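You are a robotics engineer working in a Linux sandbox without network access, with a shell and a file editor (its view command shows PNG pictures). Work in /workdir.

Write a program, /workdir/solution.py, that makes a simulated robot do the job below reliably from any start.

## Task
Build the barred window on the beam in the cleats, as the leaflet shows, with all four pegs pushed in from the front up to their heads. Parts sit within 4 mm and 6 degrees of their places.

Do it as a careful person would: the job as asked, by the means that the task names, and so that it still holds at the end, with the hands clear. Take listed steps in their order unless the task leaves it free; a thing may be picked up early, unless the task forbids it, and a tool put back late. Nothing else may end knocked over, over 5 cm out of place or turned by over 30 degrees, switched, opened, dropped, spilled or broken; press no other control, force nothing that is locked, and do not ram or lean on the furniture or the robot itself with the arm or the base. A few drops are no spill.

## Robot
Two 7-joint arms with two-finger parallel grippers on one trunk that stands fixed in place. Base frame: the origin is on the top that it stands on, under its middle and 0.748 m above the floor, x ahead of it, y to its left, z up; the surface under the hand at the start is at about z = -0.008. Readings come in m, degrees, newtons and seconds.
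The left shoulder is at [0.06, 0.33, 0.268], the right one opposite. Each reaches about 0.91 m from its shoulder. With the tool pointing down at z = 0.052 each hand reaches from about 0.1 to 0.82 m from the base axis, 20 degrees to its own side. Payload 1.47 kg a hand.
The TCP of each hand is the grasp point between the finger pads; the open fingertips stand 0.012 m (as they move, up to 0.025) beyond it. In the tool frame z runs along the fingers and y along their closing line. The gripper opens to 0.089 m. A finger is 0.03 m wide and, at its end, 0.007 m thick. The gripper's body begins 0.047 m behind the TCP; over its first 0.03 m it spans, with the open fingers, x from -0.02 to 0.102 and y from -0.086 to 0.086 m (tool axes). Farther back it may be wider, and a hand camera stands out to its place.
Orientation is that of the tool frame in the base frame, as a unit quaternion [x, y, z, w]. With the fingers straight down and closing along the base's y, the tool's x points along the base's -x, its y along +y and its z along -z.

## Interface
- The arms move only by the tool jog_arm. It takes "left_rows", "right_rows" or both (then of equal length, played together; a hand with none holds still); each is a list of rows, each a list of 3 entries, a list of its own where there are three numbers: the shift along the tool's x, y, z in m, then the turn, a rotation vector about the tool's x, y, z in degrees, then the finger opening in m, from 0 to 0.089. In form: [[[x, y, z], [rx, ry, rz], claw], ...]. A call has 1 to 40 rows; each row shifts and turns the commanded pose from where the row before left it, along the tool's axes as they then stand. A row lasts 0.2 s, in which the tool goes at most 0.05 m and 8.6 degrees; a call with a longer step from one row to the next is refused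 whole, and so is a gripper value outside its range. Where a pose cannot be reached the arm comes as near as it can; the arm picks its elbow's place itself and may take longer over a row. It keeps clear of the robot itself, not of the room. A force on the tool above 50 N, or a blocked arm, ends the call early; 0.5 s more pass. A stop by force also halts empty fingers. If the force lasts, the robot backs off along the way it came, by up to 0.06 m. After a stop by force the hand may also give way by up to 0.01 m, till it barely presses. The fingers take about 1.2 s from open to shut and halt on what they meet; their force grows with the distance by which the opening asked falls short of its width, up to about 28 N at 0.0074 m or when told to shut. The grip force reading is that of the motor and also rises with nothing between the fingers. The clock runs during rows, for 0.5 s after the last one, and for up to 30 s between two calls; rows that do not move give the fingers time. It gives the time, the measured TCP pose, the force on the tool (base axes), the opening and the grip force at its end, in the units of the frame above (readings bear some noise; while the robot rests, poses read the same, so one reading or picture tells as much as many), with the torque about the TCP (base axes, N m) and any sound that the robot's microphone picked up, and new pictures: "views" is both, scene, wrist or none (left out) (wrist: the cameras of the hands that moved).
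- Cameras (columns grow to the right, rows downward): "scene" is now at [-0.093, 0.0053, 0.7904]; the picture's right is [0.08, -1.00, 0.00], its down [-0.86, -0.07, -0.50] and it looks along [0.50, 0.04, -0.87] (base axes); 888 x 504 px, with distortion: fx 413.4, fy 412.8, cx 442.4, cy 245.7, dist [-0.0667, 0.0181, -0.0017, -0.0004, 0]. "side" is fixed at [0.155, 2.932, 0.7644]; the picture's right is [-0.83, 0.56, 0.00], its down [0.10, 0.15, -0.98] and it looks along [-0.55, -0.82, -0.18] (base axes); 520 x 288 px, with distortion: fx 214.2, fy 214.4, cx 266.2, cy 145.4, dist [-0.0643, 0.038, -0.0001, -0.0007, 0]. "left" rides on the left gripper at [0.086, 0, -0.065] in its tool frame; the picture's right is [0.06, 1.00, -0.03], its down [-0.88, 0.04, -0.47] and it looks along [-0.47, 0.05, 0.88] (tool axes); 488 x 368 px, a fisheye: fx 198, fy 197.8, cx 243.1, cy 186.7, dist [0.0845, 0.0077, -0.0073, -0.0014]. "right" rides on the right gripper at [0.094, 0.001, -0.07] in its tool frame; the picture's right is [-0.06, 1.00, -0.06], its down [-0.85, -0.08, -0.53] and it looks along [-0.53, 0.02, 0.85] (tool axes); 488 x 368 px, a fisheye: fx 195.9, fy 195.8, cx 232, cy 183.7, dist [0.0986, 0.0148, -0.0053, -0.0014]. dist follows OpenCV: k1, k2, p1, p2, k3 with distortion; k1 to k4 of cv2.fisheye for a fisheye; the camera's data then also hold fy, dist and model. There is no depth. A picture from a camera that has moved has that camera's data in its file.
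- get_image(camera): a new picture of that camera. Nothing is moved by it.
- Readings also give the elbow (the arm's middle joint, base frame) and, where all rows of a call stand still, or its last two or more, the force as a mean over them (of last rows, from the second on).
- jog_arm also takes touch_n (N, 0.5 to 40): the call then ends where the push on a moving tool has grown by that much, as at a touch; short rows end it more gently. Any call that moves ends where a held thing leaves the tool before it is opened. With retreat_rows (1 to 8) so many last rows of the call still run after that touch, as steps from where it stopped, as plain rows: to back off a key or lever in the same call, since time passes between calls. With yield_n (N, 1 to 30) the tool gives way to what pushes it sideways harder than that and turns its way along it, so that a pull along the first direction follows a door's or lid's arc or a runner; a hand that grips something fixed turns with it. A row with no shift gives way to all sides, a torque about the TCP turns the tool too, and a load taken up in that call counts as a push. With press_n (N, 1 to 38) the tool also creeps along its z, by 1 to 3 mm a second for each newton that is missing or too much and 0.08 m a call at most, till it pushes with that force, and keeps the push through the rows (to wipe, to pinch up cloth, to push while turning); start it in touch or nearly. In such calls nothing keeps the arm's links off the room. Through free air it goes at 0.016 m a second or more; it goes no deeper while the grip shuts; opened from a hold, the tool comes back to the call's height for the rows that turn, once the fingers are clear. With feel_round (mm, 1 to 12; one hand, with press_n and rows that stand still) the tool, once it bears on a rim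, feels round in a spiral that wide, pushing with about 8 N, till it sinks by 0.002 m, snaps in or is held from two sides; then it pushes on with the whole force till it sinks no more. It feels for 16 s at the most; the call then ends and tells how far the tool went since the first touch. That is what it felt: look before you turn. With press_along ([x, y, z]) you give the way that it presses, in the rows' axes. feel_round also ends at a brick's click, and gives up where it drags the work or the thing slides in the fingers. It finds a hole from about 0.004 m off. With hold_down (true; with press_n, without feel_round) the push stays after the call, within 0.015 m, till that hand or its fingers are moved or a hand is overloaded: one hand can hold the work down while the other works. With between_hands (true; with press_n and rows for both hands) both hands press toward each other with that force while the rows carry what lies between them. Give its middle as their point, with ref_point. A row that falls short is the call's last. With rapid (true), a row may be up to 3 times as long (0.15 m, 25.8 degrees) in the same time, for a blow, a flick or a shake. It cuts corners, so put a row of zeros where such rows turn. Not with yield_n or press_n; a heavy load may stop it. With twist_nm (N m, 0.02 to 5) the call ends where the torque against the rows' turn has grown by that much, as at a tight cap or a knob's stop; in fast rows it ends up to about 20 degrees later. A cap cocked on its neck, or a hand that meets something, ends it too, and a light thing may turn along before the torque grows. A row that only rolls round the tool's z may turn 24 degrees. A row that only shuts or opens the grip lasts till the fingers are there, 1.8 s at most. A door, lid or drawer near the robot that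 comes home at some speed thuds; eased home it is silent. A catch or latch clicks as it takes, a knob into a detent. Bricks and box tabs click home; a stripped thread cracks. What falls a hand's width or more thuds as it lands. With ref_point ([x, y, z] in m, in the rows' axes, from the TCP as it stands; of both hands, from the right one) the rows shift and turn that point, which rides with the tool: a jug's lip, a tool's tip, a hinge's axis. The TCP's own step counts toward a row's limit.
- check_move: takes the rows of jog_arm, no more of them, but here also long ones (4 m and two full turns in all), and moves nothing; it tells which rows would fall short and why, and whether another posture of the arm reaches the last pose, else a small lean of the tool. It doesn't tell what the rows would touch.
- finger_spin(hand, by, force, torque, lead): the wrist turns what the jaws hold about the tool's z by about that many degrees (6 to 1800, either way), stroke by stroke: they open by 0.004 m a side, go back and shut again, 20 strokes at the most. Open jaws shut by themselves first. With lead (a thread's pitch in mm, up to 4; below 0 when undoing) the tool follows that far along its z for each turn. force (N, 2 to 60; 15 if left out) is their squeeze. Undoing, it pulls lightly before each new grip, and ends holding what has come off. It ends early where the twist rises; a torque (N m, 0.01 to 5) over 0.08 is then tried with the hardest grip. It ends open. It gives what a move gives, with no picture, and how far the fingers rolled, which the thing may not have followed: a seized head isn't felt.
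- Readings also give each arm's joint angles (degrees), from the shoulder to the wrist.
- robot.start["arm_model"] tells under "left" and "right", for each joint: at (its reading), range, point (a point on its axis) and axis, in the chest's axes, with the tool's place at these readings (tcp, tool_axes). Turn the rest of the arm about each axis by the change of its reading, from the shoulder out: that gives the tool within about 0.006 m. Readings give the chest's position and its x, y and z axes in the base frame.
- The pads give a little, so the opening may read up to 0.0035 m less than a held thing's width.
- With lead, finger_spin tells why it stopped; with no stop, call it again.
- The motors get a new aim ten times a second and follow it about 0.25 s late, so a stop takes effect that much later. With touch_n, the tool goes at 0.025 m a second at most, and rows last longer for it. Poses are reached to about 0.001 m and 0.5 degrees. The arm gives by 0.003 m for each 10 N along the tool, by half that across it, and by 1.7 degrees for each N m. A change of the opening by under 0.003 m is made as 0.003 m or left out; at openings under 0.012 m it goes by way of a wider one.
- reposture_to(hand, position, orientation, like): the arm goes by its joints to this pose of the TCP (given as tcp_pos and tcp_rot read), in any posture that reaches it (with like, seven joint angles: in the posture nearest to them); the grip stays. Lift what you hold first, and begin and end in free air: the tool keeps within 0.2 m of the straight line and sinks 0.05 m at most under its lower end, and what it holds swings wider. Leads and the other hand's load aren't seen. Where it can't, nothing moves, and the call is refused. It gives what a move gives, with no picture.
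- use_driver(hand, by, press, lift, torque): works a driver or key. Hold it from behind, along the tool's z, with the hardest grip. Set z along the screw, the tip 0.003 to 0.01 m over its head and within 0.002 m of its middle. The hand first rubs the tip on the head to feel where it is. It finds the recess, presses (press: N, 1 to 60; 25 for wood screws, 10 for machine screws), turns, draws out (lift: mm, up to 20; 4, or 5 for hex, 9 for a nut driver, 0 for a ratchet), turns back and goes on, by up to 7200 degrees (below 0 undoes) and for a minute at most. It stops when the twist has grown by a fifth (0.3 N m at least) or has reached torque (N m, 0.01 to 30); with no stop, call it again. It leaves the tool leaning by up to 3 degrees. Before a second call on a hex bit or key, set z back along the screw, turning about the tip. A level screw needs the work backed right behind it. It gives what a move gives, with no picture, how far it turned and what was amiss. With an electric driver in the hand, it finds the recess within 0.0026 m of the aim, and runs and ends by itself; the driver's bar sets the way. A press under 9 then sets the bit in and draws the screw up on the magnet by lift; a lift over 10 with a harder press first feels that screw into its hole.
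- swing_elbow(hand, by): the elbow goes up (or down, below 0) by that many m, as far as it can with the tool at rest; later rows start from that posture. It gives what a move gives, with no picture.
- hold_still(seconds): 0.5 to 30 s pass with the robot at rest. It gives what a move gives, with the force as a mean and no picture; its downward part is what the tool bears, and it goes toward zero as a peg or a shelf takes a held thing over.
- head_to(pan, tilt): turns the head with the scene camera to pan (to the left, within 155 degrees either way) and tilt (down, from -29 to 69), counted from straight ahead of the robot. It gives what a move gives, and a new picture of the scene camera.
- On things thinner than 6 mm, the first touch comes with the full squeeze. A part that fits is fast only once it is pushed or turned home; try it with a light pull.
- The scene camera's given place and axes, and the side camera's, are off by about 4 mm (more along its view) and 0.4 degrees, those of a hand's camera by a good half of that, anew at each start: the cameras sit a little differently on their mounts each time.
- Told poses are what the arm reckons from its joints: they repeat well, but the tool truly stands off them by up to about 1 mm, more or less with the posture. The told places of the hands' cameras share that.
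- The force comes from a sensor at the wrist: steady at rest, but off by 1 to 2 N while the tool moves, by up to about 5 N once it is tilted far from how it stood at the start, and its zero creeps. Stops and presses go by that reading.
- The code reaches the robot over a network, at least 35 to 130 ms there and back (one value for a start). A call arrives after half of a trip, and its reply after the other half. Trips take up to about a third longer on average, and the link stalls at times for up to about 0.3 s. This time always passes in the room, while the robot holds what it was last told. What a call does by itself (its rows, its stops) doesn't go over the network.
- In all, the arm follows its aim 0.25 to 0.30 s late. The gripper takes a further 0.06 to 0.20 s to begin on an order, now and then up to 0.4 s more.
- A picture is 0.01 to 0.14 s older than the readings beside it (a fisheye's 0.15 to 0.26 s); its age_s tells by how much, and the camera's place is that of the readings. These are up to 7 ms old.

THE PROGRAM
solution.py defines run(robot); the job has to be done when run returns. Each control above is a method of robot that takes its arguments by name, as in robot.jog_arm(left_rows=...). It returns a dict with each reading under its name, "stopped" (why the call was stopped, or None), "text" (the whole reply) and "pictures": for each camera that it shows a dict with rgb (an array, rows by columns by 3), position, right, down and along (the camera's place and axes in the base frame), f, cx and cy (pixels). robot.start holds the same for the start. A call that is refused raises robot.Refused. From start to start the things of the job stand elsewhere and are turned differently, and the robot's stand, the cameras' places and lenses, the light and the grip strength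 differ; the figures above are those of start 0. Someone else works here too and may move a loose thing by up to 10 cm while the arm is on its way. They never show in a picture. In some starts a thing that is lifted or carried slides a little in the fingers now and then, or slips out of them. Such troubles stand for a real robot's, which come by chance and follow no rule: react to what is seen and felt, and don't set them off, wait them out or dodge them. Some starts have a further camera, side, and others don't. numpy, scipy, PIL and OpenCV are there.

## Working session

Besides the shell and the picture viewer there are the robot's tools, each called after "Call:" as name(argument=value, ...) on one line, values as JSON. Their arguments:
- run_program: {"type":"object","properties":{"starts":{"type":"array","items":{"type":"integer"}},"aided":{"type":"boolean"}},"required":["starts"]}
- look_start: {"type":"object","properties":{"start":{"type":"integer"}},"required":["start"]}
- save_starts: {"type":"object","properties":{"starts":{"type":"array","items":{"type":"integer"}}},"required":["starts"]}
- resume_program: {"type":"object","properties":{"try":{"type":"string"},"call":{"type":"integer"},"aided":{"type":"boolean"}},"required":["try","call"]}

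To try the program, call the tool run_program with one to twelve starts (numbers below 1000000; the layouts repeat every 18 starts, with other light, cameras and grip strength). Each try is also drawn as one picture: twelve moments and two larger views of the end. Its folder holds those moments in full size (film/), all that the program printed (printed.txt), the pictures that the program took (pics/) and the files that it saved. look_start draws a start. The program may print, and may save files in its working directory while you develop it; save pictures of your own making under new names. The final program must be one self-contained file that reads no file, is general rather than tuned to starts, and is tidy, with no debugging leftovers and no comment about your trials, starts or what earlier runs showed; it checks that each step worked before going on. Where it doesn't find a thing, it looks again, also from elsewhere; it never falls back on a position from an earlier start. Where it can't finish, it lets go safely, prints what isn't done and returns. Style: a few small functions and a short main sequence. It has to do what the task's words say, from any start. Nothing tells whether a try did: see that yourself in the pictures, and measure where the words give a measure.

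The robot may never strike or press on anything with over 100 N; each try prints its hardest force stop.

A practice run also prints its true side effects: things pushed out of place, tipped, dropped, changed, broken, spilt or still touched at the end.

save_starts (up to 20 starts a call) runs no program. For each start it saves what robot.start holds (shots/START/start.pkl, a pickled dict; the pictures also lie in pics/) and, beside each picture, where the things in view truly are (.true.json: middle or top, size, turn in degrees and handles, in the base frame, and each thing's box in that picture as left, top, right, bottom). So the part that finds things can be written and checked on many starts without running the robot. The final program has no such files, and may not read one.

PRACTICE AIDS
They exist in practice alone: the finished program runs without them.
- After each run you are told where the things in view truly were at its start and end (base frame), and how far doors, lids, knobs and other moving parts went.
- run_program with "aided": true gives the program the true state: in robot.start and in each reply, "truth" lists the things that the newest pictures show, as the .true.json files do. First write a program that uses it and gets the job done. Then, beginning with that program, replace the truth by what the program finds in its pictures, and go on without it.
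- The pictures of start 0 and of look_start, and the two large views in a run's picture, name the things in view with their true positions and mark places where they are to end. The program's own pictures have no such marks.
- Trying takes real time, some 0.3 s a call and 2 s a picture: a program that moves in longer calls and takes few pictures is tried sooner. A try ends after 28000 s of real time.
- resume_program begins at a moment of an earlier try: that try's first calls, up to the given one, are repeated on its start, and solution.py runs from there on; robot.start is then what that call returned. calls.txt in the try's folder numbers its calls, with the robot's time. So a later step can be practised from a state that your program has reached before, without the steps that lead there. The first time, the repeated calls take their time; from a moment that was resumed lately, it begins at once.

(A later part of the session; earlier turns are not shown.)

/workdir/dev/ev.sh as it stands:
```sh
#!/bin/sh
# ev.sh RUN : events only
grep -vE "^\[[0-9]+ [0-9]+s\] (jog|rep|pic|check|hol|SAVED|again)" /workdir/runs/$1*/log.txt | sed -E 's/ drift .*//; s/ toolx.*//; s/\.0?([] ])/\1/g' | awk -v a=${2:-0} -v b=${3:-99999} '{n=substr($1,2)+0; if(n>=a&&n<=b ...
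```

Call:
run_program(starts=[36,37,38,39,40,41,42,43,44,45,46,47])

```text
start 36: the program ran to its end; ended at 1297 s after 871 calls; force stops 0; side effects: none; picture: runs/021_start36/film.png
truly, at the start (base frame, m): teak window post middle [0.41, -0.361, 0.014], turned 97.0 degrees; teak window post middle [0.457, -0.246, 0.098], turned -16.0 degrees; grey window bar middle [0.192, 0.405, 0.094], turned 6.0 degrees; grey window bar middle [0.251, 0.413, 0.094], turned -21.0 degrees; grey window bar middle [0.311, 0.421, 0.094], turned -139.0 degrees; grey window bar middle [0.2, 0.341, 0.094], turned 45.0 degrees; grey window bar middle [0.26, 0.349, 0.094], turned 179.0 degrees; grey window bar middle [0.32, 0.357, 0.094], turned 177.0 degrees; black bar collar middle [0.186, -0.09, 0.013], turned 59.0 degrees; black bar collar middle [0.226, -0.157, 0.021], turned -131.0 degrees; black tie strap middle [0.432, 0.22, 0.017], turned 113.0 degrees; black bar collar middle [0.245, -0.309, 0.021], turned -7.0 degrees; black bar collar middle [0.29, -0.33, 0.021], turned -52.0 degrees; black tie strap middle [0.467, -0.064, 0.017], turned -74.0 degrees; teak top beam middle [0.381, 0.06, 0.019], turned 99.0 degrees; bamboo peg middle [0.214, 0.146, 0.008], turned -140.0 degrees
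truly, at the end (base frame, m): teak window post middle [0.318, -0.093, 0.108], turned 97.0 degrees; teak window post middle [0.278, 0.211, 0.108], turned -83.0 degrees; grey window bar middle [0.192, 0.405, 0.094], turned 6.0 degrees; grey window bar middle [0.434, -0.005, 0.006], turned 13.0 degrees; grey window bar middle [0.311, 0.421, 0.094], turned -139.0 degrees; grey window bar middle [0.294, 0.103, 0.044], turned 6.0 degrees; grey window bar middle [0.311, -0.04, 0.107], turned 115.0 degrees; grey window bar middle [0.304, -0.004, 0.107], turned 166.0 degrees; black bar collar middle [0.186, -0.09, 0.013], turned 59.0 degrees; black bar collar middle [0.227, -0.157, 0.021], turned -131.0 degrees; black tie strap middle [0.432, 0.22, 0.017], turned 113.0 degrees; black bar collar middle [0.246, -0.309, 0.021], turned -7.0 degrees; black bar collar middle [0.29, -0.33, 0.021], turned -52.0 degrees; black tie strap middle [0.467, -0.064, 0.017], turned -74.0 degrees; teak top beam middle [0.325, -0.431, 0.011], turned 11.0 degrees; bamboo peg middle [0.214, 0.146, 0.008], turned -140.0 degrees
globals().get("LIMIT", 700): raise RuntimeError("no progress")
                                                                             ^^^^^^^^^^^^^^^^^^^^^^^^^^^^^^^^^
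RuntimeError: no progress

built 4 calls 871 robot 1297s real 1894s cpu 276s

start 37: the program ran to its end; ended at 923 s after 517 calls; force stops 2, the hardest at 65 N; side effects: none; picture: runs/021_start37/film.png
truly, at the start (base frame, m): teak window post middle [0.471, -0.131, 0.022], turned -158.0 degrees; teak window post middle [0.347, -0.284, 0.013], turned -72.0 degrees; grey window bar middle [0.209, 0.535, 0.1], turned 138.0 degrees; grey window bar middle [0.271, 0.536, 0.1], turned 149.0 degrees; grey window bar middle [0.334, 0.537, 0.1], turned -171.0 degrees; grey window bar middle [0.21, 0.468, 0.1], turned 156.0 degrees; grey window bar middle [0.272, 0.469, 0.1], turned -47.0 degrees; grey window bar middle [0.335, 0.47, 0.1], turned 96.0 degrees; black bar collar middle [0.198, -0.049, 0.025], turned 160.0 degrees; black bar collar middle [0.082, -0.033, 0.017], turned 142.0 degrees; black tie strap middle [0.435, 0.317, 0.021], turned 87.0 degrees; black bar collar middle [0.179, -0.242, 0.025], turned 72.0 degrees; black bar collar middle [0.265, -0.187, 0.025], turned 132.0 degrees; black tie strap middle [0.441, 0.024, 0.021], turned -90.0 degrees; teak top beam middle [0.375, 0.17, 0.023], turned 86.0 degrees; bamboo peg middle [0.202, 0.255, 0.012], turned -102.0 degrees
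truly, at the end (base frame, m): teak window post middle [0.265, 0.333, 0.141], turned 90.0 degrees; teak window post middle [0.263, 0.016, 0.119], turned 90.0 degrees; grey window bar middle [0.206, 0.551, 0.1], turned 135.0 degrees; grey window bar middle [0.268, 0.55, 0.1], turned 147.0 degrees; grey window bar middle [0.331, 0.55, 0.1], turned -173.0 degrees; grey window bar middle [0.205, 0.484, 0.1], turned 154.0 degrees; grey window bar middle [0.268, 0.483, 0.1], turned -49.0 degrees; grey window bar middle [0.33, 0.482, 0.1], turned 94.0 degrees; black bar collar middle [0.18, -0.033, 0.025], turned 159.0 degrees; black bar collar middle [0.082, -0.033, 0.017], turned 142.0 degrees; black tie strap middle [0.426, 0.328, 0.021], turned 85.0 degrees; black bar collar middle [0.156, -0.224, 0.025], turned 71.0 degrees; black bar collar middle [0.244, -0.171, 0.025], turned 130.0 degrees; black tie strap middle [0.425, 0.035, 0.021], turned -92.0 degrees; teak top beam middle [0.362, 0.182, 0.023], turned 85.0 degrees; bamboo peg middle [0.191, 0.271, 0.012], turned -103.0 degrees
globals().get("LIMIT", 700): raise RuntimeError("no progress")
                                                                             ^^^^^^^^^^^^^^^^^^^^^^^^^^^^^^^^^
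RuntimeError: no progress

built 1 calls 516 robot 923s real 1531s cpu 314s

start 38: the program ran to its end; ended at 1716 s after 905 calls; force stops 0; side effects: none; picture: runs/021_start38/film.png
truly, at the start (base frame, m): teak window post middle [0.631, -0.383, 0.017], turned -165.0 degrees; teak window post middle [0.368, -0.624, 0.015], turned 102.0 degrees; grey window bar middle [0.213, 0.168, 0.094], turned 120.0 degrees; grey window bar middle [0.271, 0.183, 0.094], turned -12.0 degrees; grey window bar middle [0.329, 0.198, 0.094], turned -158.0 degrees; grey window bar middle [0.229, 0.105, 0.094], turned -68.0 degrees; grey window bar middle [0.287, 0.12, 0.094], turned -99.0 degrees; grey window bar middle [0.346, 0.135, 0.094], turned 156.0 degrees; black bar collar middle [0.236, -0.386, 0.014], turned -61.0 degrees; black bar collar middle [0.369, -0.395, 0.022], turned -76.0 degrees; black tie strap middle [0.476, 0.012, 0.018], turned -84.0 degrees; black bar collar middle [0.409, -0.548, 0.022], turned -127.0 degrees; black bar collar middle [0.459, -0.512, 0.022], turned 158.0 degrees; black tie strap middle [0.541, -0.26, 0.018], turned 105.0 degrees; teak top beam middle [0.442, -0.131, 0.02], turned 103.0 degrees; bamboo peg middle [0.272, -0.091, 0.009], turned -88.0 degrees
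truly, at the end (base frame, m): teak window post middle [0.398, -0.309, 0.108], turned -75.0 degrees; teak window post middle [0.322, -0.012, 0.109], turned 105.0 degrees; grey window bar middle [0.335, -0.066, 0.113], turned -179.0 degrees; grey window bar middle [0.365, -0.181, 0.107], turned -100.0 degrees; grey window bar middle [0.355, -0.142, 0.107], turned -149.0 degrees; grey window bar middle [0.474, -0.127, 0.007], turned 105.0 degrees; grey window bar middle [0.385, -0.258, 0.107], turned -151.0 degrees; grey window bar middle [0.375, -0.219, 0.107], turned 144.0 degrees; black bar collar middle [0.37, -0.394, 0.022], turned -76.0 degrees; black tie strap middle [0.476, 0.012, 0.018], turned -84.0 degrees; black bar collar middle [0.409, -0.548, 0.022], turned -127.0 degrees; black bar collar middle [0.459, -0.511, 0.022], turned 158.0 degrees; black tie strap middle [0.542, -0.259, 0.018], turned 105.0 degrees; teak top beam middle [0.626, -0.587, 0.012], turned 33.0 degrees; bamboo peg middle [0.272, -0.091, 0.009], turned -88.0 degrees; bamboo peg middle [0.289, -0.151, 0.009], turned -79.0 degrees
globals().get("LIMIT", 700): raise RuntimeError("no progress")
                                                                             ^^^^^^^^^^^^^^^^^^^^^^^^^^^^^^^^^
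RuntimeError: no progress

built 6 calls 904 robot 1716s real 2451s cpu 463s

start 39: the program ran to its end; ended at 1794 s after 1164 calls; force stops 0; side effects: none; picture: runs/021_start39/film.png
truly, at the start (base frame, m): teak window post middle [0.5, -0.453, 0.017], turned 106.0 degrees; teak window post middle [0.487, -0.278, 0.059], turned -80.0 degrees; grey window bar middle [0.189, 0.416, 0.104], turned -82.0 degrees; grey window bar middle [0.25, 0.429, 0.104], turned 103.0 degrees; grey window bar middle [0.311, 0.441, 0.104], turned 136.0 degrees; grey window bar middle [0.202, 0.351, 0.104], turned -72.0 degrees; grey window bar middle [0.263, 0.363, 0.104], turned -174.0 degrees; grey window bar middle [0.324, 0.375, 0.104], turned 15.0 degrees; black bar collar middle [0.292, -0.083, 0.03], turned 152.0 degrees; black bar collar middle [0.198, -0.088, 0.021], turned -15.0 degrees; black tie strap middle [0.451, 0.247, 0.025], turned -80.0 degrees; black bar collar middle [0.298, -0.282, 0.03], turned 165.0 degrees; black bar collar middle [0.319, -0.34, 0.03], turned -179.0 degrees; black tie strap middle [0.505, -0.048, 0.025], turned -79.0 degrees; teak top beam middle [0.411, 0.089, 0.028], turned 100.0 degrees; bamboo peg middle [0.22, 0.135, 0.015], turned -172.0 degrees
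truly, at the end (base frame, m): teak window post middle [0.355, -0.088, 0.119], turned 101.0 degrees; teak window post middle [0.293, 0.222, 0.119], turned -79.0 degrees; grey window bar middle [0.304, 0.168, 0.118], turned 116.0 degrees; grey window bar middle [0.32, 0.087, 0.118], turned 27.0 degrees; grey window bar middle [0.312, 0.127, 0.118], turned 110.0 degrees; grey window bar middle [0.328, 0.046, 0.118], turned -121.0 degrees; grey window bar middle [0.345, -0.034, 0.118], turned 147.0 degrees; grey window bar middle [0.336, 0.006, 0.118], turned -2.0 degrees; black bar collar middle [0.345, -0.034, 0.116], turned -94.0 degrees; black bar collar middle [0.305, 0.168, 0.068], turned 68.0 degrees; black tie strap middle [0.325, 0.067, 0.14], turned -79.0 degrees; black bar collar middle [0.345, -0.034, 0.068], turned -179.0 degrees; black bar collar middle [0.305, 0.168, 0.116], turned -171.0 degrees; black tie strap middle [0.325, 0.067, 0.092], turned -79.0 degrees; teak top beam middle [0.324, 0.066, 0.21], turned 101.0 degrees; bamboo peg middle [0.347, -0.09, 0.206], turned -78.0 degrees
built 19 calls 1162 robot 1794s real 2765s cpu 259s

start 40: the program ran to its end; ended at 1746 s after 1087 calls; force stops 0; side effects: win peg3 is still touched; picture: runs/021_start40/film.png
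truly, at the start (base frame, m): teak window post middle [0.369, -0.144, 0.1], turned 141.0 degrees; teak window post middle [0.403, -0.265, 0.019], turned 101.0 degrees; grey window bar middle [0.304, 0.475, 0.096], turned -36.0 degrees; grey window bar middle [0.364, 0.467, 0.096], turned 44.0 degrees; grey window bar middle [0.424, 0.458, 0.096], turned 57.0 degrees; grey window bar middle [0.294, 0.41, 0.096], turned 47.0 degrees; grey window bar middle [0.355, 0.402, 0.096], turned 176.0 degrees; grey window bar middle [0.415, 0.393, 0.096], turned 103.0 degrees; black bar collar middle [0.236, -0.091, 0.023], turned 63.0 degrees; black bar collar middle [0.2, 0.004, 0.023], turned -71.0 degrees; black tie strap middle [0.487, 0.236, 0.018], turned -94.0 degrees; black bar collar middle [0.169, -0.229, 0.023], turned -145.0 degrees; black bar collar middle [0.047, -0.208, 0.014], turned 71.0 degrees; black tie strap middle [0.446, -0.054, 0.018], turned 88.0 degrees; teak top beam middle [0.4, 0.109, 0.021], turned 80.0 degrees; bamboo peg middle [0.255, 0.212, 0.01], turned -87.0 degrees
truly, at the end (base frame, m): teak window post middle [0.335, 0.263, 0.11], turned -98.0 degrees; teak window post middle [0.291, -0.043, 0.11], turned -98.0 degrees; grey window bar middle [0.327, 0.209, 0.109], turned -95.0 degrees; grey window bar middle [0.316, 0.129, 0.109], turned -29.0 degrees; grey window bar middle [0.321, 0.17, 0.109], turned 8.0 degrees; grey window bar middle [0.304, 0.05, 0.109], turned 46.0 degrees; grey window bar middle [0.299, 0.01, 0.109], turned 127.0 degrees; grey window bar middle [0.31, 0.09, 0.109], turned 91.0 degrees; black bar collar middle [0.299, 0.009, 0.107], turned 105.0 degrees; black bar collar middle [0.327, 0.21, 0.06], turned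 -120.0 degrees; black tie strap middle [0.313, 0.109, 0.084], turned -98.0 degrees; black bar collar middle [0.299, 0.009, 0.06], turned -161.0 degrees; black bar collar middle [0.328, 0.209, 0.107], turned 51.0 degrees; black tie strap middle [0.313, 0.11, 0.13], turned 82.0 degrees; teak top beam middle [0.313, 0.11, 0.199], turned 82.0 degrees; bamboo peg middle [0.409, 0.095, 0.008], turned 94.0 degrees
olution.py", line 1574, in run
    persist(site, build_in, step)
    ~~~~~~~^^^^^^^^^^^^^^^^^^^^^^
  File "solution.py", line 1562, in persist
    raise Trouble("gave up")
<run_path>.Trouble: gave up

built 15 calls 1081 robot 1746s real 2273s cpu 298s

start 41: the program ran to its end; ended at 1677 s after 908 calls; force stops 0; side effects: win tie0 is still touched; picture: runs/021_start41/film.png
truly, at the start (base frame, m): teak window post middle [0.621, -0.362, 0.02], turned -165.0 degrees; teak window post middle [0.615, -0.597, 0.02], turned 125.0 degrees; grey window bar middle [0.201, 0.18, 0.1], turned -86.0 degrees; grey window bar middle [0.261, 0.195, 0.1], turned 142.0 degrees; grey window bar middle [0.321, 0.211, 0.1], turned -160.0 degrees; grey window bar middle [0.217, 0.115, 0.1], turned 6.0 degrees; grey window bar middle [0.277, 0.131, 0.1], turned 177.0 degrees; grey window bar middle [0.337, 0.146, 0.1], turned 178.0 degrees; black bar collar middle [0.243, -0.316, 0.005], turned -75.0 degrees; black bar collar middle [0.413, -0.472, 0.026], turned -81.0 degrees; black tie strap middle [0.468, 0.028, 0.021], turned 110.0 degrees; black bar collar middle [0.359, -0.564, 0.026], turned -9.0 degrees; black bar collar middle [0.174, -0.553, 0.017], turned -104.0 degrees; black tie strap middle [0.544, -0.258, 0.021], turned 96.0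 degrees; teak top beam middle [0.439, -0.138, 0.024], turned 105.0 degrees; bamboo peg middle [0.256, -0.109, 0.012], turned -128.0 degrees
truly, at the end (base frame, m): teak window post middle [0.313, -0.008, 0.114], turned 105.0 degrees; teak window post middle [0.393, -0.313, 0.114], turned 103.0 degrees; grey window bar middle [0.327, -0.061, 0.113], turned 148.0 degrees; grey window bar middle [0.337, -0.101, 0.113], turned 46.0 degrees; grey window bar middle [0.347, -0.14, 0.113], turned 114.0 degrees; grey window bar middle [0.368, -0.22, 0.113], turned 26.0 degrees; grey window bar middle [0.379, -0.259, 0.113], turned 132.0 degrees; grey window bar middle [0.358, -0.18, 0.113], turned 178.0 degrees; black bar collar middle [0.243, -0.316, 0.005], turned -75.0 degrees; black bar collar middle [0.327, -0.061, 0.064], turned -100.0 degrees; black tie strap middle [0.353, -0.16, 0.242], turned 105.0 degrees; black bar collar middle [0.38, -0.26, 0.064], turned 36.0 degrees; black bar collar middle [0.174, -0.553, 0.017], turned -104.0 degrees; black tie strap middle [0.543, -0.258, 0.021], turned 95.0 degrees; teak top beam middle [0.463, -0.666, 0.015], turned 9.0 degrees; bamboo peg middle [0.256, -0.109, 0.012], turned -128.0 degrees
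olution.py", line 1574, in run
    persist(site, build_in, step)
    ~~~~~~~^^^^^^^^^^^^^^^^^^^^^^
  File "solution.py", line 1562, in persist
    raise Trouble("gave up")
<run_path>.Trouble: gave up

built 10 calls 902 robot 1676s real 2422s cpu 442s

start 42: the program ran to its end; ended at 207 s after 140 calls; force stops 0; side effects: the hand isn't clear of win post0; picture: runs/021_start42/film.png
truly, at the start (base frame, m): teak window post middle [0.168, -0.124, 0.102], turned 113.0 degrees; teak window post middle [0.24, -0.256, 0.017], turned -105.0 degrees; grey window bar middle [0.474, 0.46, 0.097], turned 109.0 degrees; grey window bar middle [0.527, 0.425, 0.097], turned 98.0 degrees; grey window bar middle [0.58, 0.39, 0.097], turned 114.0 degrees; grey window bar middle [0.437, 0.403, 0.097], turned -46.0 degrees; grey window bar middle [0.49, 0.368, 0.097], turned -70.0 degrees; grey window bar middle [0.543, 0.333, 0.097], turned -26.0 degrees; black bar collar middle [0.148, 0.048, 0.021], turned 160.0 degrees; black bar collar middle [0.102, -0.039, 0.021], turned 98.0 degrees; black tie strap middle [0.54, 0.146, 0.016], turned -108.0 degrees; black bar collar middle [0.066, -0.136, 0.021], turned -89.0 degrees; black bar collar middle [0.022, -0.164, 0.021], turned 34.0 degrees; black tie strap middle [0.377, -0.103, 0.016], turned 58.0 degrees; teak top beam middle [0.398, 0.062, 0.019], turned 57.0 degrees; bamboo peg middle [0.312, 0.224, 0.007], turned -121.0 degrees
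truly, at the end (base frame, m): teak window post middle [0.41, 0.246, 0.111], turned -123.0 degrees; teak window post middle [0.24, -0.256, 0.017], turned -108.0 degrees; grey window bar middle [0.474, 0.46, 0.097], turned 109.0 degrees; grey window bar middle [0.527, 0.425, 0.097], turned 98.0 degrees; grey window bar middle [0.58, 0.39, 0.097], turned 114.0 degrees; grey window bar middle [0.437, 0.403, 0.097], turned -46.0 degrees; grey window bar middle [0.49, 0.368, 0.097], turned -70.0 degrees; grey window bar middle [0.543, 0.333, 0.097], turned -26.0 degrees; black bar collar middle [0.148, 0.048, 0.021], turned 160.0 degrees; black bar collar middle [0.102, -0.039, 0.021], turned 98.0 degrees; black tie strap middle [0.54, 0.146, 0.016], turned -108.0 degrees; black bar collar middle [0.066, -0.136, 0.021], turned -89.0 degrees; black bar collar middle [0.022, -0.164, 0.021], turned 34.0 degrees; black tie strap middle [0.377, -0.103, 0.016], turned 58.0 degrees; teak top beam middle [0.398, 0.062, 0.019], turned 57.0 degrees; bamboo peg middle [0.312, 0.224, 0.007], turned -121.0 degrees
olution.py", line 1574, in run
    persist(site, build_in, step)
    ~~~~~~~^^^^^^^^^^^^^^^^^^^^^^
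  File "solution.py", line 1562, in persist
    raise Trouble("gave up")
<run_path>.Trouble: gave up

built 1 calls 140 robot 207s real 1337s cpu 511s

start 43: the simulator could not run this start; take another

start 44: the program ran to its end; ended at 1927 s after 1193 calls; force stops 0; side effects: win peg3 is still touched; picture: runs/021_start44/film.png
truly, at the start (base frame, m): teak window post middle [0.373, -0.156, 0.062], turned 99.0 degrees; teak window post middle [0.354, -0.213, 0.111], turned 18.0 degrees; grey window bar middle [0.279, 0.592, 0.107], turned 37.0 degrees; grey window bar middle [0.343, 0.591, 0.107], turned -171.0 degrees; grey window bar middle [0.407, 0.589, 0.107], turned 10.0 degrees; grey window bar middle [0.277, 0.524, 0.107], turned 69.0 degrees; grey window bar middle [0.341, 0.522, 0.107], turned -157.0 degrees; grey window bar middle [0.405, 0.52, 0.107], turned 67.0 degrees; black bar collar middle [0.065, 0.099, 0.021], turned 64.0 degrees; black bar collar middle [0.227, -0.001, 0.03], turned 89.0 degrees; black tie strap middle [0.503, 0.357, 0.025], turned -82.0 degrees; black bar collar middle [0.244, -0.127, 0.03], turned -129.0 degrees; black bar collar middle [0.21, -0.197, 0.03], turned -80.0 degrees; black tie strap middle [0.495, 0.056, 0.025], turned 95.0 degrees; teak top beam middle [0.431, 0.216, 0.028], turned 88.0 degrees; bamboo peg middle [0.254, 0.308, 0.016], turned -72.0 degrees
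truly, at the end (base frame, m): teak window post middle [0.338, 0.374, 0.121], turned -91.0 degrees; teak window post middle [0.33, 0.049, 0.121], turned 89.0 degrees; grey window bar middle [0.335, 0.233, 0.12], turned 100.0 degrees; grey window bar middle [0.336, 0.275, 0.12], turned -49.0 degrees; grey window bar middle [0.332, 0.148, 0.12], turned 70.0 degrees; grey window bar middle [0.333, 0.191, 0.12], turned 51.0 degrees; black bar collar middle [0.337, 0.317, 0.118], turned -44.0 degrees; black bar collar middle [0.337, 0.317, 0.069], turned 154.0 degrees; black tie strap middle [0.335, 0.211, 0.094], turned -91.0 degrees; black bar collar middle [0.332, 0.105, 0.069], turned -102.0 degrees; black tie strap middle [0.334, 0.212, 0.143], turned 89.0 degrees; teak top beam middle [0.334, 0.212, 0.215], turned 89.0 degrees; bamboo peg middle [0.254, 0.307, 0.016], turned -72.0 degrees; bamboo peg middle [0.26, 0.248, 0.016], turned -65.0 degrees; bamboo peg middle [0.247, 0.183, 0.014], turned -158.0 degrees; bamboo peg middle [0.156, 0.12, 0.039], turned 129.0 degrees
olution.py", line 1574, in run
    persist(site, build_in, step)
    ~~~~~~~^^^^^^^^^^^^^^^^^^^^^^
  File "solution.py", line 1562, in persist
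    raise Trouble("gave up")
<run_path>.Trouble: gave up

built 15 calls 1172 robot 1927s real 2406s cpu 280s

start 45: the program ran to its end; ended at 2006 s after 1213 calls; force stops 0; side effects: none; picture: runs/021_start45/film.png
truly, at the start (base frame, m): teak window post middle [0.555, -0.537, 0.112], turned -37.0 degrees; teak window post middle [0.565, -0.628, 0.112], turned -97.0 degrees; grey window bar middle [0.196, 0.119, 0.107], turned 175.0 degrees; grey window bar middle [0.259, 0.134, 0.107], turned 56.0 degrees; grey window bar middle [0.322, 0.149, 0.107], turned 144.0 degrees; grey window bar middle [0.212, 0.051, 0.107], turned -96.0 degrees; grey window bar middle [0.275, 0.066, 0.107], turned -93.0 degrees; grey window bar middle [0.338, 0.081, 0.107], turned -24.0 degrees; black bar collar middle [0.303, -0.434, 0.029], turned 107.0 degrees; black bar collar middle [0.326, -0.378, 0.029], turned 1.0 degrees; black tie strap middle [0.47, -0.048, 0.024], turned -58.0 degrees; black bar collar middle [0.386, -0.636, 0.029], turned 8.0 degrees; black bar collar middle [0.325, -0.632, 0.029], turned 42.0 degrees; black tie strap middle [0.545, -0.348, 0.024], turned -72.0 degrees; teak top beam middle [0.441, -0.221, 0.027], turned 106.0 degrees; bamboo peg middle [0.246, -0.18, 0.015], turned -36.0 degrees
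truly, at the end (base frame, m): teak window post middle [0.31, -0.08, 0.122], turned 103.0 degrees; teak window post middle [0.385, -0.399, 0.122], turned -77.0 degrees; grey window bar middle [0.332, -0.177, 0.121], turned -124.0 degrees; grey window bar middle [0.342, -0.218, 0.121], turned -33.0 degrees; grey window bar middle [0.323, -0.135, 0.121], turned 158.0 degrees; grey window bar middle [0.352, -0.26, 0.121], turned -65.0 degrees; grey window bar middle [0.371, -0.344, 0.121], turned -138.0 degrees; grey window bar middle [0.361, -0.302, 0.121], turned 6.0 degrees; black bar collar middle [0.323, -0.135, 0.069], turned 158.0 degrees; black bar collar middle [0.372, -0.343, 0.119], turned -176.0 degrees; black tie strap middle [0.348, -0.239, 0.094], turned -77.0 degrees; black bar collar middle [0.324, -0.135, 0.119], turned 91.0 degrees; black bar collar middle [0.372, -0.343, 0.069], turned 134.0 degrees; black tie strap middle [0.348, -0.24, 0.144], turned -77.0 degrees; teak top beam middle [0.347, -0.24, 0.216], turned 103.0 degrees; bamboo peg middle [0.301, -0.081, 0.031], turned -77.0 degrees
olution.py", line 1574, in run
    persist(site, build_in, step)
    ~~~~~~~^^^^^^^^^^^^^^^^^^^^^^
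  File "solution.py", line 1562, in persist
    raise Trouble("gave up")
<run_path>.Trouble: gave up

built 18 calls 1210 robot 2006s real 3121s cpu 548s

start 46: the program ran to its end; ended at 280 s after 157 calls; force stops 0; side effects: win post1 is still touched; picture: runs/021_start46/film.png
truly, at the start (base frame, m): teak window post middle [0.334, -0.297, 0.106], turned -27.0 degrees; teak window post middle [0.367, -0.528, 0.016], turned -100.0 degrees; grey window bar middle [0.322, 0.337, 0.101], turned 115.0 degrees; grey window bar middle [0.385, 0.326, 0.101], turned -8.0 degrees; grey window bar middle [0.448, 0.315, 0.101], turned -143.0 degrees; grey window bar middle [0.309, 0.269, 0.101], turned 147.0 degrees; grey window bar middle [0.373, 0.258, 0.101], turned -24.0 degrees; grey window bar middle [0.436, 0.247, 0.101], turned -162.0 degrees; black bar collar middle [0.133, -0.18, 0.015], turned -158.0 degrees; black bar collar middle [0.233, -0.208, 0.024], turned -115.0 degrees; black tie strap middle [0.503, 0.071, 0.019], turned 88.0 degrees; black bar collar middle [0.15, -0.451, 0.024], turned -39.0 degrees; black bar collar middle [0.179, -0.429, 0.024], turned 104.0 degrees; black tie strap middle [0.454, -0.231, 0.019], turned -116.0 degrees; teak top beam middle [0.407, -0.063, 0.022], turned 81.0 degrees; bamboo peg middle [0.256, 0.042, 0.01], turned -53.0 degrees
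truly, at the end (base frame, m): teak window post middle [0.348, 0.112, 0.116], turned 81.0 degrees; teak window post middle [0.291, -0.209, 0.152], turned 80.0 degrees; grey window bar middle [0.322, 0.337, 0.101], turned 115.0 degrees; grey window bar middle [0.385, 0.326, 0.101], turned -8.0 degrees; grey window bar middle [0.448, 0.315, 0.101], turned -143.0 degrees; grey window bar middle [0.309, 0.269, 0.101], turned 147.0 degrees; grey window bar middle [0.373, 0.258, 0.101], turned -24.0 degrees; grey window bar middle [0.436, 0.247, 0.101], turned -162.0 degrees; black bar collar middle [0.133, -0.18, 0.015], turned -158.0 degrees; black bar collar middle [0.233, -0.208, 0.024], turned -115.0 degrees; black tie strap middle [0.503, 0.071, 0.019], turned 88.0 degrees; black tie strap middle [0.454, -0.231, 0.019], turned -116.0 degrees; teak top beam middle [0.407, -0.063, 0.022], turned 81.0 degrees; bamboo peg middle [0.256, 0.042, 0.01], turned -53.0 degrees; bamboo peg middle [0.249, -0.01, 0.01], turned -88.0 degrees; bamboo peg middle [0.24, -0.064, 0.01], turned -147.0 degrees
olution.py", line 1574, in run
    persist(site, build_in, step)
    ~~~~~~~^^^^^^^^^^^^^^^^^^^^^^
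  File "solution.py", line 1562, in persist
    raise Trouble("gave up")
<run_path>.Trouble: gave up

built 1 calls 157 robot 280s real 472s cpu 62s

start 47: the program ran to its end; ended at 993 s after 505 calls; force stops 3, the hardest at 60 N; side effects: win post0 is still touched; window board was pushed out of place; picture: runs/021_start47/film.png
truly, at the start (base frame, m): teak window post middle [0.499, -0.549, 0.112], turned 105.0 degrees; teak window post middle [0.557, -0.794, 0.024], turned -150.0 degrees; grey window bar middle [0.215, 0.102, 0.107], turned -148.0 degrees; grey window bar middle [0.278, 0.115, 0.107], turned -23.0 degrees; grey window bar middle [0.342, 0.128, 0.107], turned 158.0 degrees; grey window bar middle [0.229, 0.034, 0.107], turned 146.0 degrees; grey window bar middle [0.293, 0.047, 0.107], turned -28.0 degrees; grey window bar middle [0.356, 0.06, 0.107], turned 152.0 degrees; black bar collar middle [0.34, -0.457, 0.03], turned -20.0 degrees; black bar collar middle [0.199, -0.476, 0.021], turned 52.0 degrees; black tie strap middle [0.487, -0.078, 0.025], turned 105.0 degrees; black bar collar middle [0.364, -0.676, 0.03], turned 157.0 degrees; black bar collar middle [0.398, -0.664, 0.03], turned -138.0 degrees; black tie strap middle [0.554, -0.378, 0.025], turned -86.0 degrees; teak top beam middle [0.446, -0.232, 0.028], turned 99.0 degrees; bamboo peg middle [0.273, -0.193, 0.016], turned -29.0 degrees
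truly, at the end (base frame, m): teak window post middle [0.47, -0.401, 0.113], turned 104.0 degrees; teak window post middle [0.277, 0.039, 0.122], turned -76.0 degrees; grey window bar middle [0.163, 0.236, 0.107], turned -147.0 degrees; grey window bar middle [0.226, 0.251, 0.107], turned -22.0 degrees; grey window bar middle [0.289, 0.267, 0.107], turned 160.0 degrees; grey window bar middle [0.179, 0.169, 0.107], turned 148.0 degrees; grey window bar middle [0.242, 0.184, 0.107], turned -29.0 degrees; grey window bar middle [0.305, 0.199, 0.107], turned 153.0 degrees; black bar collar middle [0.304, -0.318, 0.03], turned -18.0 degrees; black bar collar middle [0.199, -0.476, 0.021], turned 52.0 degrees; black tie strap middle [0.44, 0.065, 0.025], turned 106.0 degrees; black bar collar middle [0.333, -0.537, 0.03], turned 158.0 degrees; black bar collar middle [0.367, -0.524, 0.03], turned -137.0 degrees; black tie strap middle [0.514, -0.233, 0.025], turned -85.0 degrees; teak top beam middle [0.403, -0.091, 0.028], turned 101.0 degrees; bamboo peg middle [0.229, -0.056, 0.016], turned -27.0 degrees
globals().get("LIMIT", 700): raise RuntimeError("no progress")
                                                                             ^^^^^^^^^^^^^^^^^^^^^^^^^^^^^^^^^
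RuntimeError: no progress

built 1 calls 505 robot 993s real 1746s cpu 404s
```

```bash
cd /workdir; for s in 42 46; do echo "== $s"; dev/ev.sh 021_start$s 60 | grep -v "locate" | uniq -c -f2 | head -24; done; for s in 37 47; do echo "== $s"; dev/ev.sh 021_start$s 60 | grep -vE "locate (strap|collar|peg)" | head -22; grep "passed its limit\|blocked" runs/021_start$s/log.txt | sed -E 's/ M .* w / /; s/\(the readings.*//' | cut -c1-260; done
```

```text
== 42
      1 [90 112s] PLAN post left cost 0.1 from [0.282 0.001 0.102] to [-0.161 0 0.112] tilts 0 0
      1 [102 155s] take post 0.77 [-0.4 1.5 -0.6] 0.4
      1 [115 177s] sight post 0.85 [] dhold [0.8 0.5 -1.3] [0.5 -0.1 0.2]
      1 [118 180s] sight post 0.83 [] dhold [-0 0.1 -0.2] [-0.1 -0.1 -0.1]
      1 [129 195s] out 0.3 of 29 goal 0 15
      1 [140 207s] SEEN post 0.79 [-0.2 -0.4 0.3] [-0.5 0.2 -0.2]
     12 [140 207s] TROUBLE no post can be gripped
      1 [140 207s] Traceback (most recent call last): File "solution.py", line 1658, in run try: _run(spy) ~~~~^^^^^ File "solution.py", l
== 46
      1 [77 112s] PLAN post left cost 0.1 from [0.242 0.058 0.103] to [-0.163 0 0.114] tilts 0 0
      1 [89 159s] take post 0.79 [0.9 0.4 -0.2] 0.2
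      1 [100 184s] sight post 0.88 [] dhold [0 0.7 -0.6] [-0.1 0.7 0.3]
      1 [103 187s] sight post 0.89 [] dhold [-0.1 -0 0] [-0 -0 0.1]
      1 [112 201s] out 0.2 of 30 goal 0 15
      1 [123 224s] SEEN post 0.89 [-0.3 0.1 0.2] [0.1 0.2 0.9]
      1 [123 224s] PLAN post right cost 2 from [0.465 0.131 0.013] to [0.163 0 0.114] tilts 15 75
      1 [135 242s] take post 0.78 [-0.2 0.9 0] 0.1
      1 [143 262s] sight post 0.52 [] dhold [-1 0.8 -1.6] [0.4 0.4 0]
      1 [146 266s] sight post 0.49 [] dhold [-31.4 -0.5 -7.3] [0 33.2 -0.7]
      1 [146 266s] TROUBLE the post can't be brought to its place as it is held
     11 [147 269s] TROUBLE there is no room to set a post down
      1 [157 280s] Traceback (most recent call last): File "solution.py", line 1658, in run try: _run(spy) ~~~~^^^^^ File "solution.py", l
== 37
[77 104s] PLAN post left cost 1.8 from [0.301 0.191 0.016] to [-0.159 0 0.111] tilts 30 60
[80 141s] TROUBLE there is no free way
[80 141s] PLAN post left cost 2.3 from [0.301 0.191 0.016] to [-0.159 0 0.111] tilts 30 60
[81 143s] TROUBLE there is no free way
[81 143s] PLAN post left cost 2.2 from [0.301 0.191 0.016] to [-0.159 0 0.111] tilts 30 60
[82 145s] TROUBLE there is no free way
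[82 145s] PLAN post right cost 2.1 from [0.301 0.191 0.016] to [-0.159 0 0.111] tilts 15 75
[91 156s] take post 0.85 [-0.3 -0.3 0.1] 0.1
[106 185s] sight post 0.84 [] dhold [-0.5 1.5 -0.5] [1.5 0.2 0.3]
[109 188s] sight post 0.84 [] dhold [0.1 0.6 -0] [0 0 -0]
[118 202s] out 0.1 of 29 goal 0 15
[129 220s] SEEN post 0.84 [0.3 0 0.4] [-0 -0 0.6]
[129 220s] PLAN post left cost 2.2 from [0.452 0.063 0.007] to [0.159 -0 0.111] tilts 1 90
[138 236s] take post 0.68 [0.8 1.8 0.4] 0.1
[151 261s] sight post 0.87 [] dhold [1 1.3 -1.7] [-0.3 0.4 0.3]
[154 263s] sight post 0.87 [] dhold [0 -0.3 -0] [0 0 -0.1]
[165 279s] out 0.4 of 29 goal 0 15
[169 287s] TROUBLE the arm was stopped on its way
[171 290s] TROUBLE the arm was stopped on its way
[177 300s] SEEN post 0.51 [-5.9 -8.4 3.4] [1.1 2.6 -0.9]
[194 320s] locate post 0.49 [-0.061 -0.119 -0.991 0.15 -0.022 0.115]
[203 338s] locate post 0.2 [0.164 0.134 0.977 0.151 -0.026 0.116]
[169 287s] jog left 30 p [122. -37.9 224.9] t89 e [-25.4 18.8 -9.4] [68.3 26.9 117.5] F [0. 1.2 -1.2] 56.0 q [91 44 -23 87 -21 134 -28] stopped in row 4 (left hand): the force on the tool passed its limit at 65 N 
[171 290s] jog left 28 p [86.8 -46.7 224.9] t64 e [-44.7 -17.3 -1.7] [32.3 29.7 110.9] F [-0.4 1.2 -1.1] 56.4 q [88 17 -16 109 -19 114 -43] stopped in row 7 (left hand): the force on the tool passed its limit at 62 N 
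== 47
[63 84s] locate post 0.21 [0.947 0.322 0.013 0.554 0.081 0.065]
[75 132s] locate post 0.24 [0.326 -0.029 0.945 0.296 0.082 0.1]
[87 153s] locate post 0.19 [-0.015 -0.039 -0.999 0.305 0.099 0.132]
[87 153s] locate post 0.2 [0.032 0.013 0.999 0.312 0.084 0.129]
[120 209s] locate post 0.19 [-0.033 0.795 0.605 0.604 -0.326 0.06]
[120 209s] locate post 0.19 [1 0.001 0.011 0.087 0.015 0.065]
[120 209s] PLAN post right cost 1.6 from [0.565 0.086 0.015] to [-0.164 -0 0.114] tilts 45 45
[129 237s] take post 0.77 [-0.7 1.4 0.1] 0.1
[145 262s] sight post 0.87 [] dhold [1 0.4 -1.4] [0.7 -0.4 -0.1]
[148 265s] sight post 0.84 [] dhold [0.1 0 0.3] [0.1 -0 0.2]
[159 281s] out 0.7 of 30 goal 0 15
[167 292s] SEEN post 0.82 [0.5 0.1 0] [0.1 -0.2 0.6]
[184 315s] locate post 0.3 [0.997 -0.055 -0.045 0.122 0.067 0.07]
[193 338s] locate post 0.25 [-0.999 0.02 -0.035 0.094 0.042 0.065]
[193 338s] locate post 0.21 [0.033 -0.069 -0.997 0.323 0.1 0.132]
[226 395s] locate post 0.24 [-1 0.007 0.009 0.646 -0.394 0.021]
[240 426s] locate post 0.13 [0.032 -0.086 -0.996 0.658 -0.37 0.096]
[240 426s] locate post 0.21 [-0.469 0.576 0.67 0.266 -0.34 0.068]
[240 426s] TROUBLE no post can be gripped
[255 460s] locate post 0.22 [-0.43 -0.401 -0.809 0.297 0.069 0.104]
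[264 480s] locate post 0.15 [0.083 0.34 -0.937 0.316 0.084 0.128]
[264 480s] locate post 0.15 [-0.06 0.132 0.989 0.314 0.096 0.134]
[367 715s] jog right 16 p [181. 51.9 204.1] t8 e [30.9 24.7 26.7] [3. 0.7 -14.1] F [2.6 -1.5 -0.9] 53.3 q [-13 -18 1 140 -5 51 -120] stopped in row 14 (right hand): the force on the tool passed its limit at 60 N 
[447 876s] jog right 19 p [191.6 61.1 185.8] t15 e [25.3 7.2 13.4] [2.5 -0.6 -4.2] F [3.9 0.7 -0.1] 43.7 q [-5 -17 -6 144 -17 42 -123] stopped in row 18 (right hand): the force on the tool passed its limit at 56 N 
```

```bash
cd /workdir && cat > dev/tr.sh <<'EOF'
#!/bin/sh
# tr.sh RUN : only what is out of the ordinary
/workdir/dev/ev.sh $1 ${2:-0} ${3:-99999} | awk '
/PLAN/ {plan=$0; started=1; next}
!started {next}
/ take / {s=($4=="top")?$6:$5; if (s>0.4 || ($4=="peg" && s>0.25)) next}
/ sight / {s=($4=="top")?$6:$5; l=$0; sub(/.*dhold/,"",l); gsub(/[][-]/," ",l); n=split(l,a," "); m=0; for(i=1;i<=n;i++) if(a[i]+0>m) m=a[i]+0; if (s>0.55 && m<4) next}
/\] out / {if ($4-$8<2.5) next}
/BOARD/ {l=$0; sub(/.*BOARD/,"",l); gsub(/[][-]/," ",l); split(l,a," "); if (a[1]>0.5 && a[3]<3) next}
/SEEN/ {s=($4=="top")?$6:$5; l=$0; sub(/.*SEEN[^[]*/,"",l); gsub(/[][-]/," ",l); n=split(l,a," "); m=0; for(i=1;i<=3;i++) if(a[i]+0>m) m=a[i]+0; if (s>0.55 && m<2.5) next}
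/Traceback/ {next}
{if (plan!="") {sub(/ cost [0-9.]*/,"",plan); print plan}; plan=""; sub(/ \[\] dhold/,""); if (/PUSH/) sub(/ \[\[.*/,""); print}' | sed -E 's/^\[([0-9]+) [0-9]+s\]/\1/' | uniq -c -f1 | sed -E 's/^ *1 //; s/^ *([0-9]+) ([0-9]+ )/\1x \2/; s/([[ -])0\./\1./g'
EOF
chmod +x dev/tr.sh; for s in 36 38; do echo "== $s"; dev/tr.sh 021_start$s | head -42; done
```

```text
== 36
67 PLAN post left from [.323 .118 .097] to [-.153 0 .107] tilts 0 0
85 TROUBLE there is no free way
85 PLAN post left from [.323 .118 .097] to [-.153 0 .107] tilts 0 0
107 TROUBLE there is no free way
107 PLAN post left from [.323 .118 .097] to [-.153 0 .107] tilts 0 0
129 TROUBLE there is no free way
129 PLAN post left from [.323 .118 .097] to [-.153 0 .107] tilts 0 0
151 TROUBLE there is no free way
151 PLAN post left from [.323 .118 .097] to [-.153 0 .107] tilts 0 0
169 TROUBLE there is no free way
169 PLAN post left from [.323 .118 .097] to [-.153 0 .107] tilts 0 0
186 TROUBLE there is no free way
186 PLAN post left from [.323 .118 .097] to [-.153 0 .107] tilts 0 0
203 TROUBLE there is no free way
203 PLAN post left from [.323 .118 .097] to [-.153 0 .107] tilts 0 0
220 TROUBLE there is no free way
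337 PLAN bar left from [-.292 -0 .094] to [.1 -0 .107] tilts 0 0
379 SEEN bar .79 [-.1 .1 11.4] [-.1 -.1 0]
379 PUSH right 0
446 PLAN bar right from [-.292 -.06 .093] to [.02 -0 .107] tilts 0 0
459 TROUBLE the fingers missed a bar
461 TROUBLE the arm was stopped on its way
478 locate bar .55 [.002 .003 1 -.292 -.061 .125]
490 locate bar .51 [-0 .004 1 -.292 -.06 .125]
490 locate bar .52 [.001 .004 1 -.292 -.06 .125]
502 locate bar .51 [-.001 .003 1 -.291 -.06 .123]
541 locate bar .8 [.897 -.358 -.261 .341 -.344 .036]
559 locate bar .38 [-.993 .1 .068 .436 -.385 .004]
559 locate bar .57 [.077 .997 .032 -.173 .336 -.001]
579 locate bar .49 [.044 .486 .873 -.176 .295 .074]
579 PLAN bar right from [-.291 -.06 .123] to [.02 -0 .107] tilts 0 0
585 TROUBLE there is no free way
585 PLAN bar right from [-.291 -.06 .123] to [.02 -0 .107] tilts 0 0
594 TROUBLE there is no free way
594 PLAN bar left from [-.291 -.06 .123] to [.02 -0 .107] tilts 0 0
622 sight bar .68 [-1.7 .5 32.5] [1 0 -0]
636 sight bar .75 [1.1 -.9 -1.4] [-1.1 -4.2 -0]
639 sight bar .81 [35.7 .3 50.4] [.5 .1 .2]
653 sight bar .56 [18.9 -.3 -20] [.2 -27.1 .1]
664 sight bar .56 [1.5 .6 -8.4] [.5 -.2 .2]
667 sight bar .49 [-.3 -.9 -1] [-.1 -.4 -.2]
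681 SEEN bar .26 [-0 .6 17.9] [.2 -.3 0]
== 38
66 PLAN post right from [.449 -.108 .013] to [-.153 0 .106] tilts 19 75
77 TROUBLE the arm was stopped on its way
87 locate post .73 [-.996 .05 .077 .452 -.109 .013]
97 locate post .78 [-.996 .052 .075 .451 -.109 .013]
237 PLAN bar left from [-.291 -.061 .092] to [.06 0 .106] tilts 0 0
267 sight bar .66 [40.1 -.5 26.2] [-.1 -.1 -.1]
281 sight bar .41 [-24.5 -1.2 .7] [.3 -39.7 .2]
295 sight bar .43 [6 2.6 2.9] [1 -5.4 1.6]
309 sight bar .54 [13.3 -1.3 -24.6] [.6 7.4 -.2]
321 sight bar .52 [6 .9 -9] [.8 -5.4 .9]
321 TROUBLE a bar would not go in
333 PLAN bar left from [-.02 .081 .079] to [.06 0 .106] tilts 0 0
337 take bar .02 [1.9 -.5 -0] .0
337 TROUBLE a bar is no longer where it was
348 locate bar .54 [-.007 1 -.002 -.009 .111 .006]
357 locate bar .55 [.024 -1 -.004 -.009 .112 .006]
357 PLAN bar left from [-.292 .06 .094] to [.06 0 .106] tilts 0 0
396 SEEN bar .67 [-.6 .5 17.6] [-.2 -.3 -0]
396 PUSH right 0
460 PLAN bar left from [-.356 .06 .093] to [-.02 0 .106] tilts 0 0
496 out 15.9 of 19 goal 0 15
528 out 17.5 of 19 goal 0 16
554 PLAN bar left from [-.356 -.061 .093] to [-.06 0 .106] tilts 0 0
579 sight bar .73 [39.8 -.5 27.7] [-.1 .1 -.1]
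593 sight bar .68 [-40.6 -.2 -28.3] [-.1 .2 0]
607 sight bar .7 [38.7 .1 28] [.4 -.2 0]
621 sight bar .79 [-38.4 -.4 -25.3] [-.3 .1 -0]
678 SEEN bar .32 [-.5 -.5 16.6] [-.2 -0 0]
692 locate bar .43 [.999 .037 -.001 -.07 .225 .002]
704 locate bar .37 [.999 .036 0 -.064 .227 -.001]
704 locate bar .44 [.989 -.148 -.002 -.108 .156 .02]
713 locate bar .38 [-.999 -.036 .003 -.152 .224 0]
749 locate bar .38 [.999 .037 -.004 -.152 .224 0]
763 locate bar .36 [.999 .037 -.004 -.152 .224 -.001]
763 locate bar .41 [.793 .54 .282 -.564 -.253 .027]
769 locate bar .39 [-.385 .111 .916 -.623 -.237 .103]
769 PLAN bar left from [-.623 -.237 .103] to [-.06 0 .106] tilts 24 0
773 take bar .18 [-.6 3.5 -.1] .7
773 TROUBLE a bar is no longer where it was
785 locate bar .32 [.571 .271 -.775 -.589 -.12 .069]
797 locate bar .24 [.968 -.249 .001 -.557 -.089 -.001]
797 locate bar .27 [.051 .996 .069 -.76 .059 -0]
```

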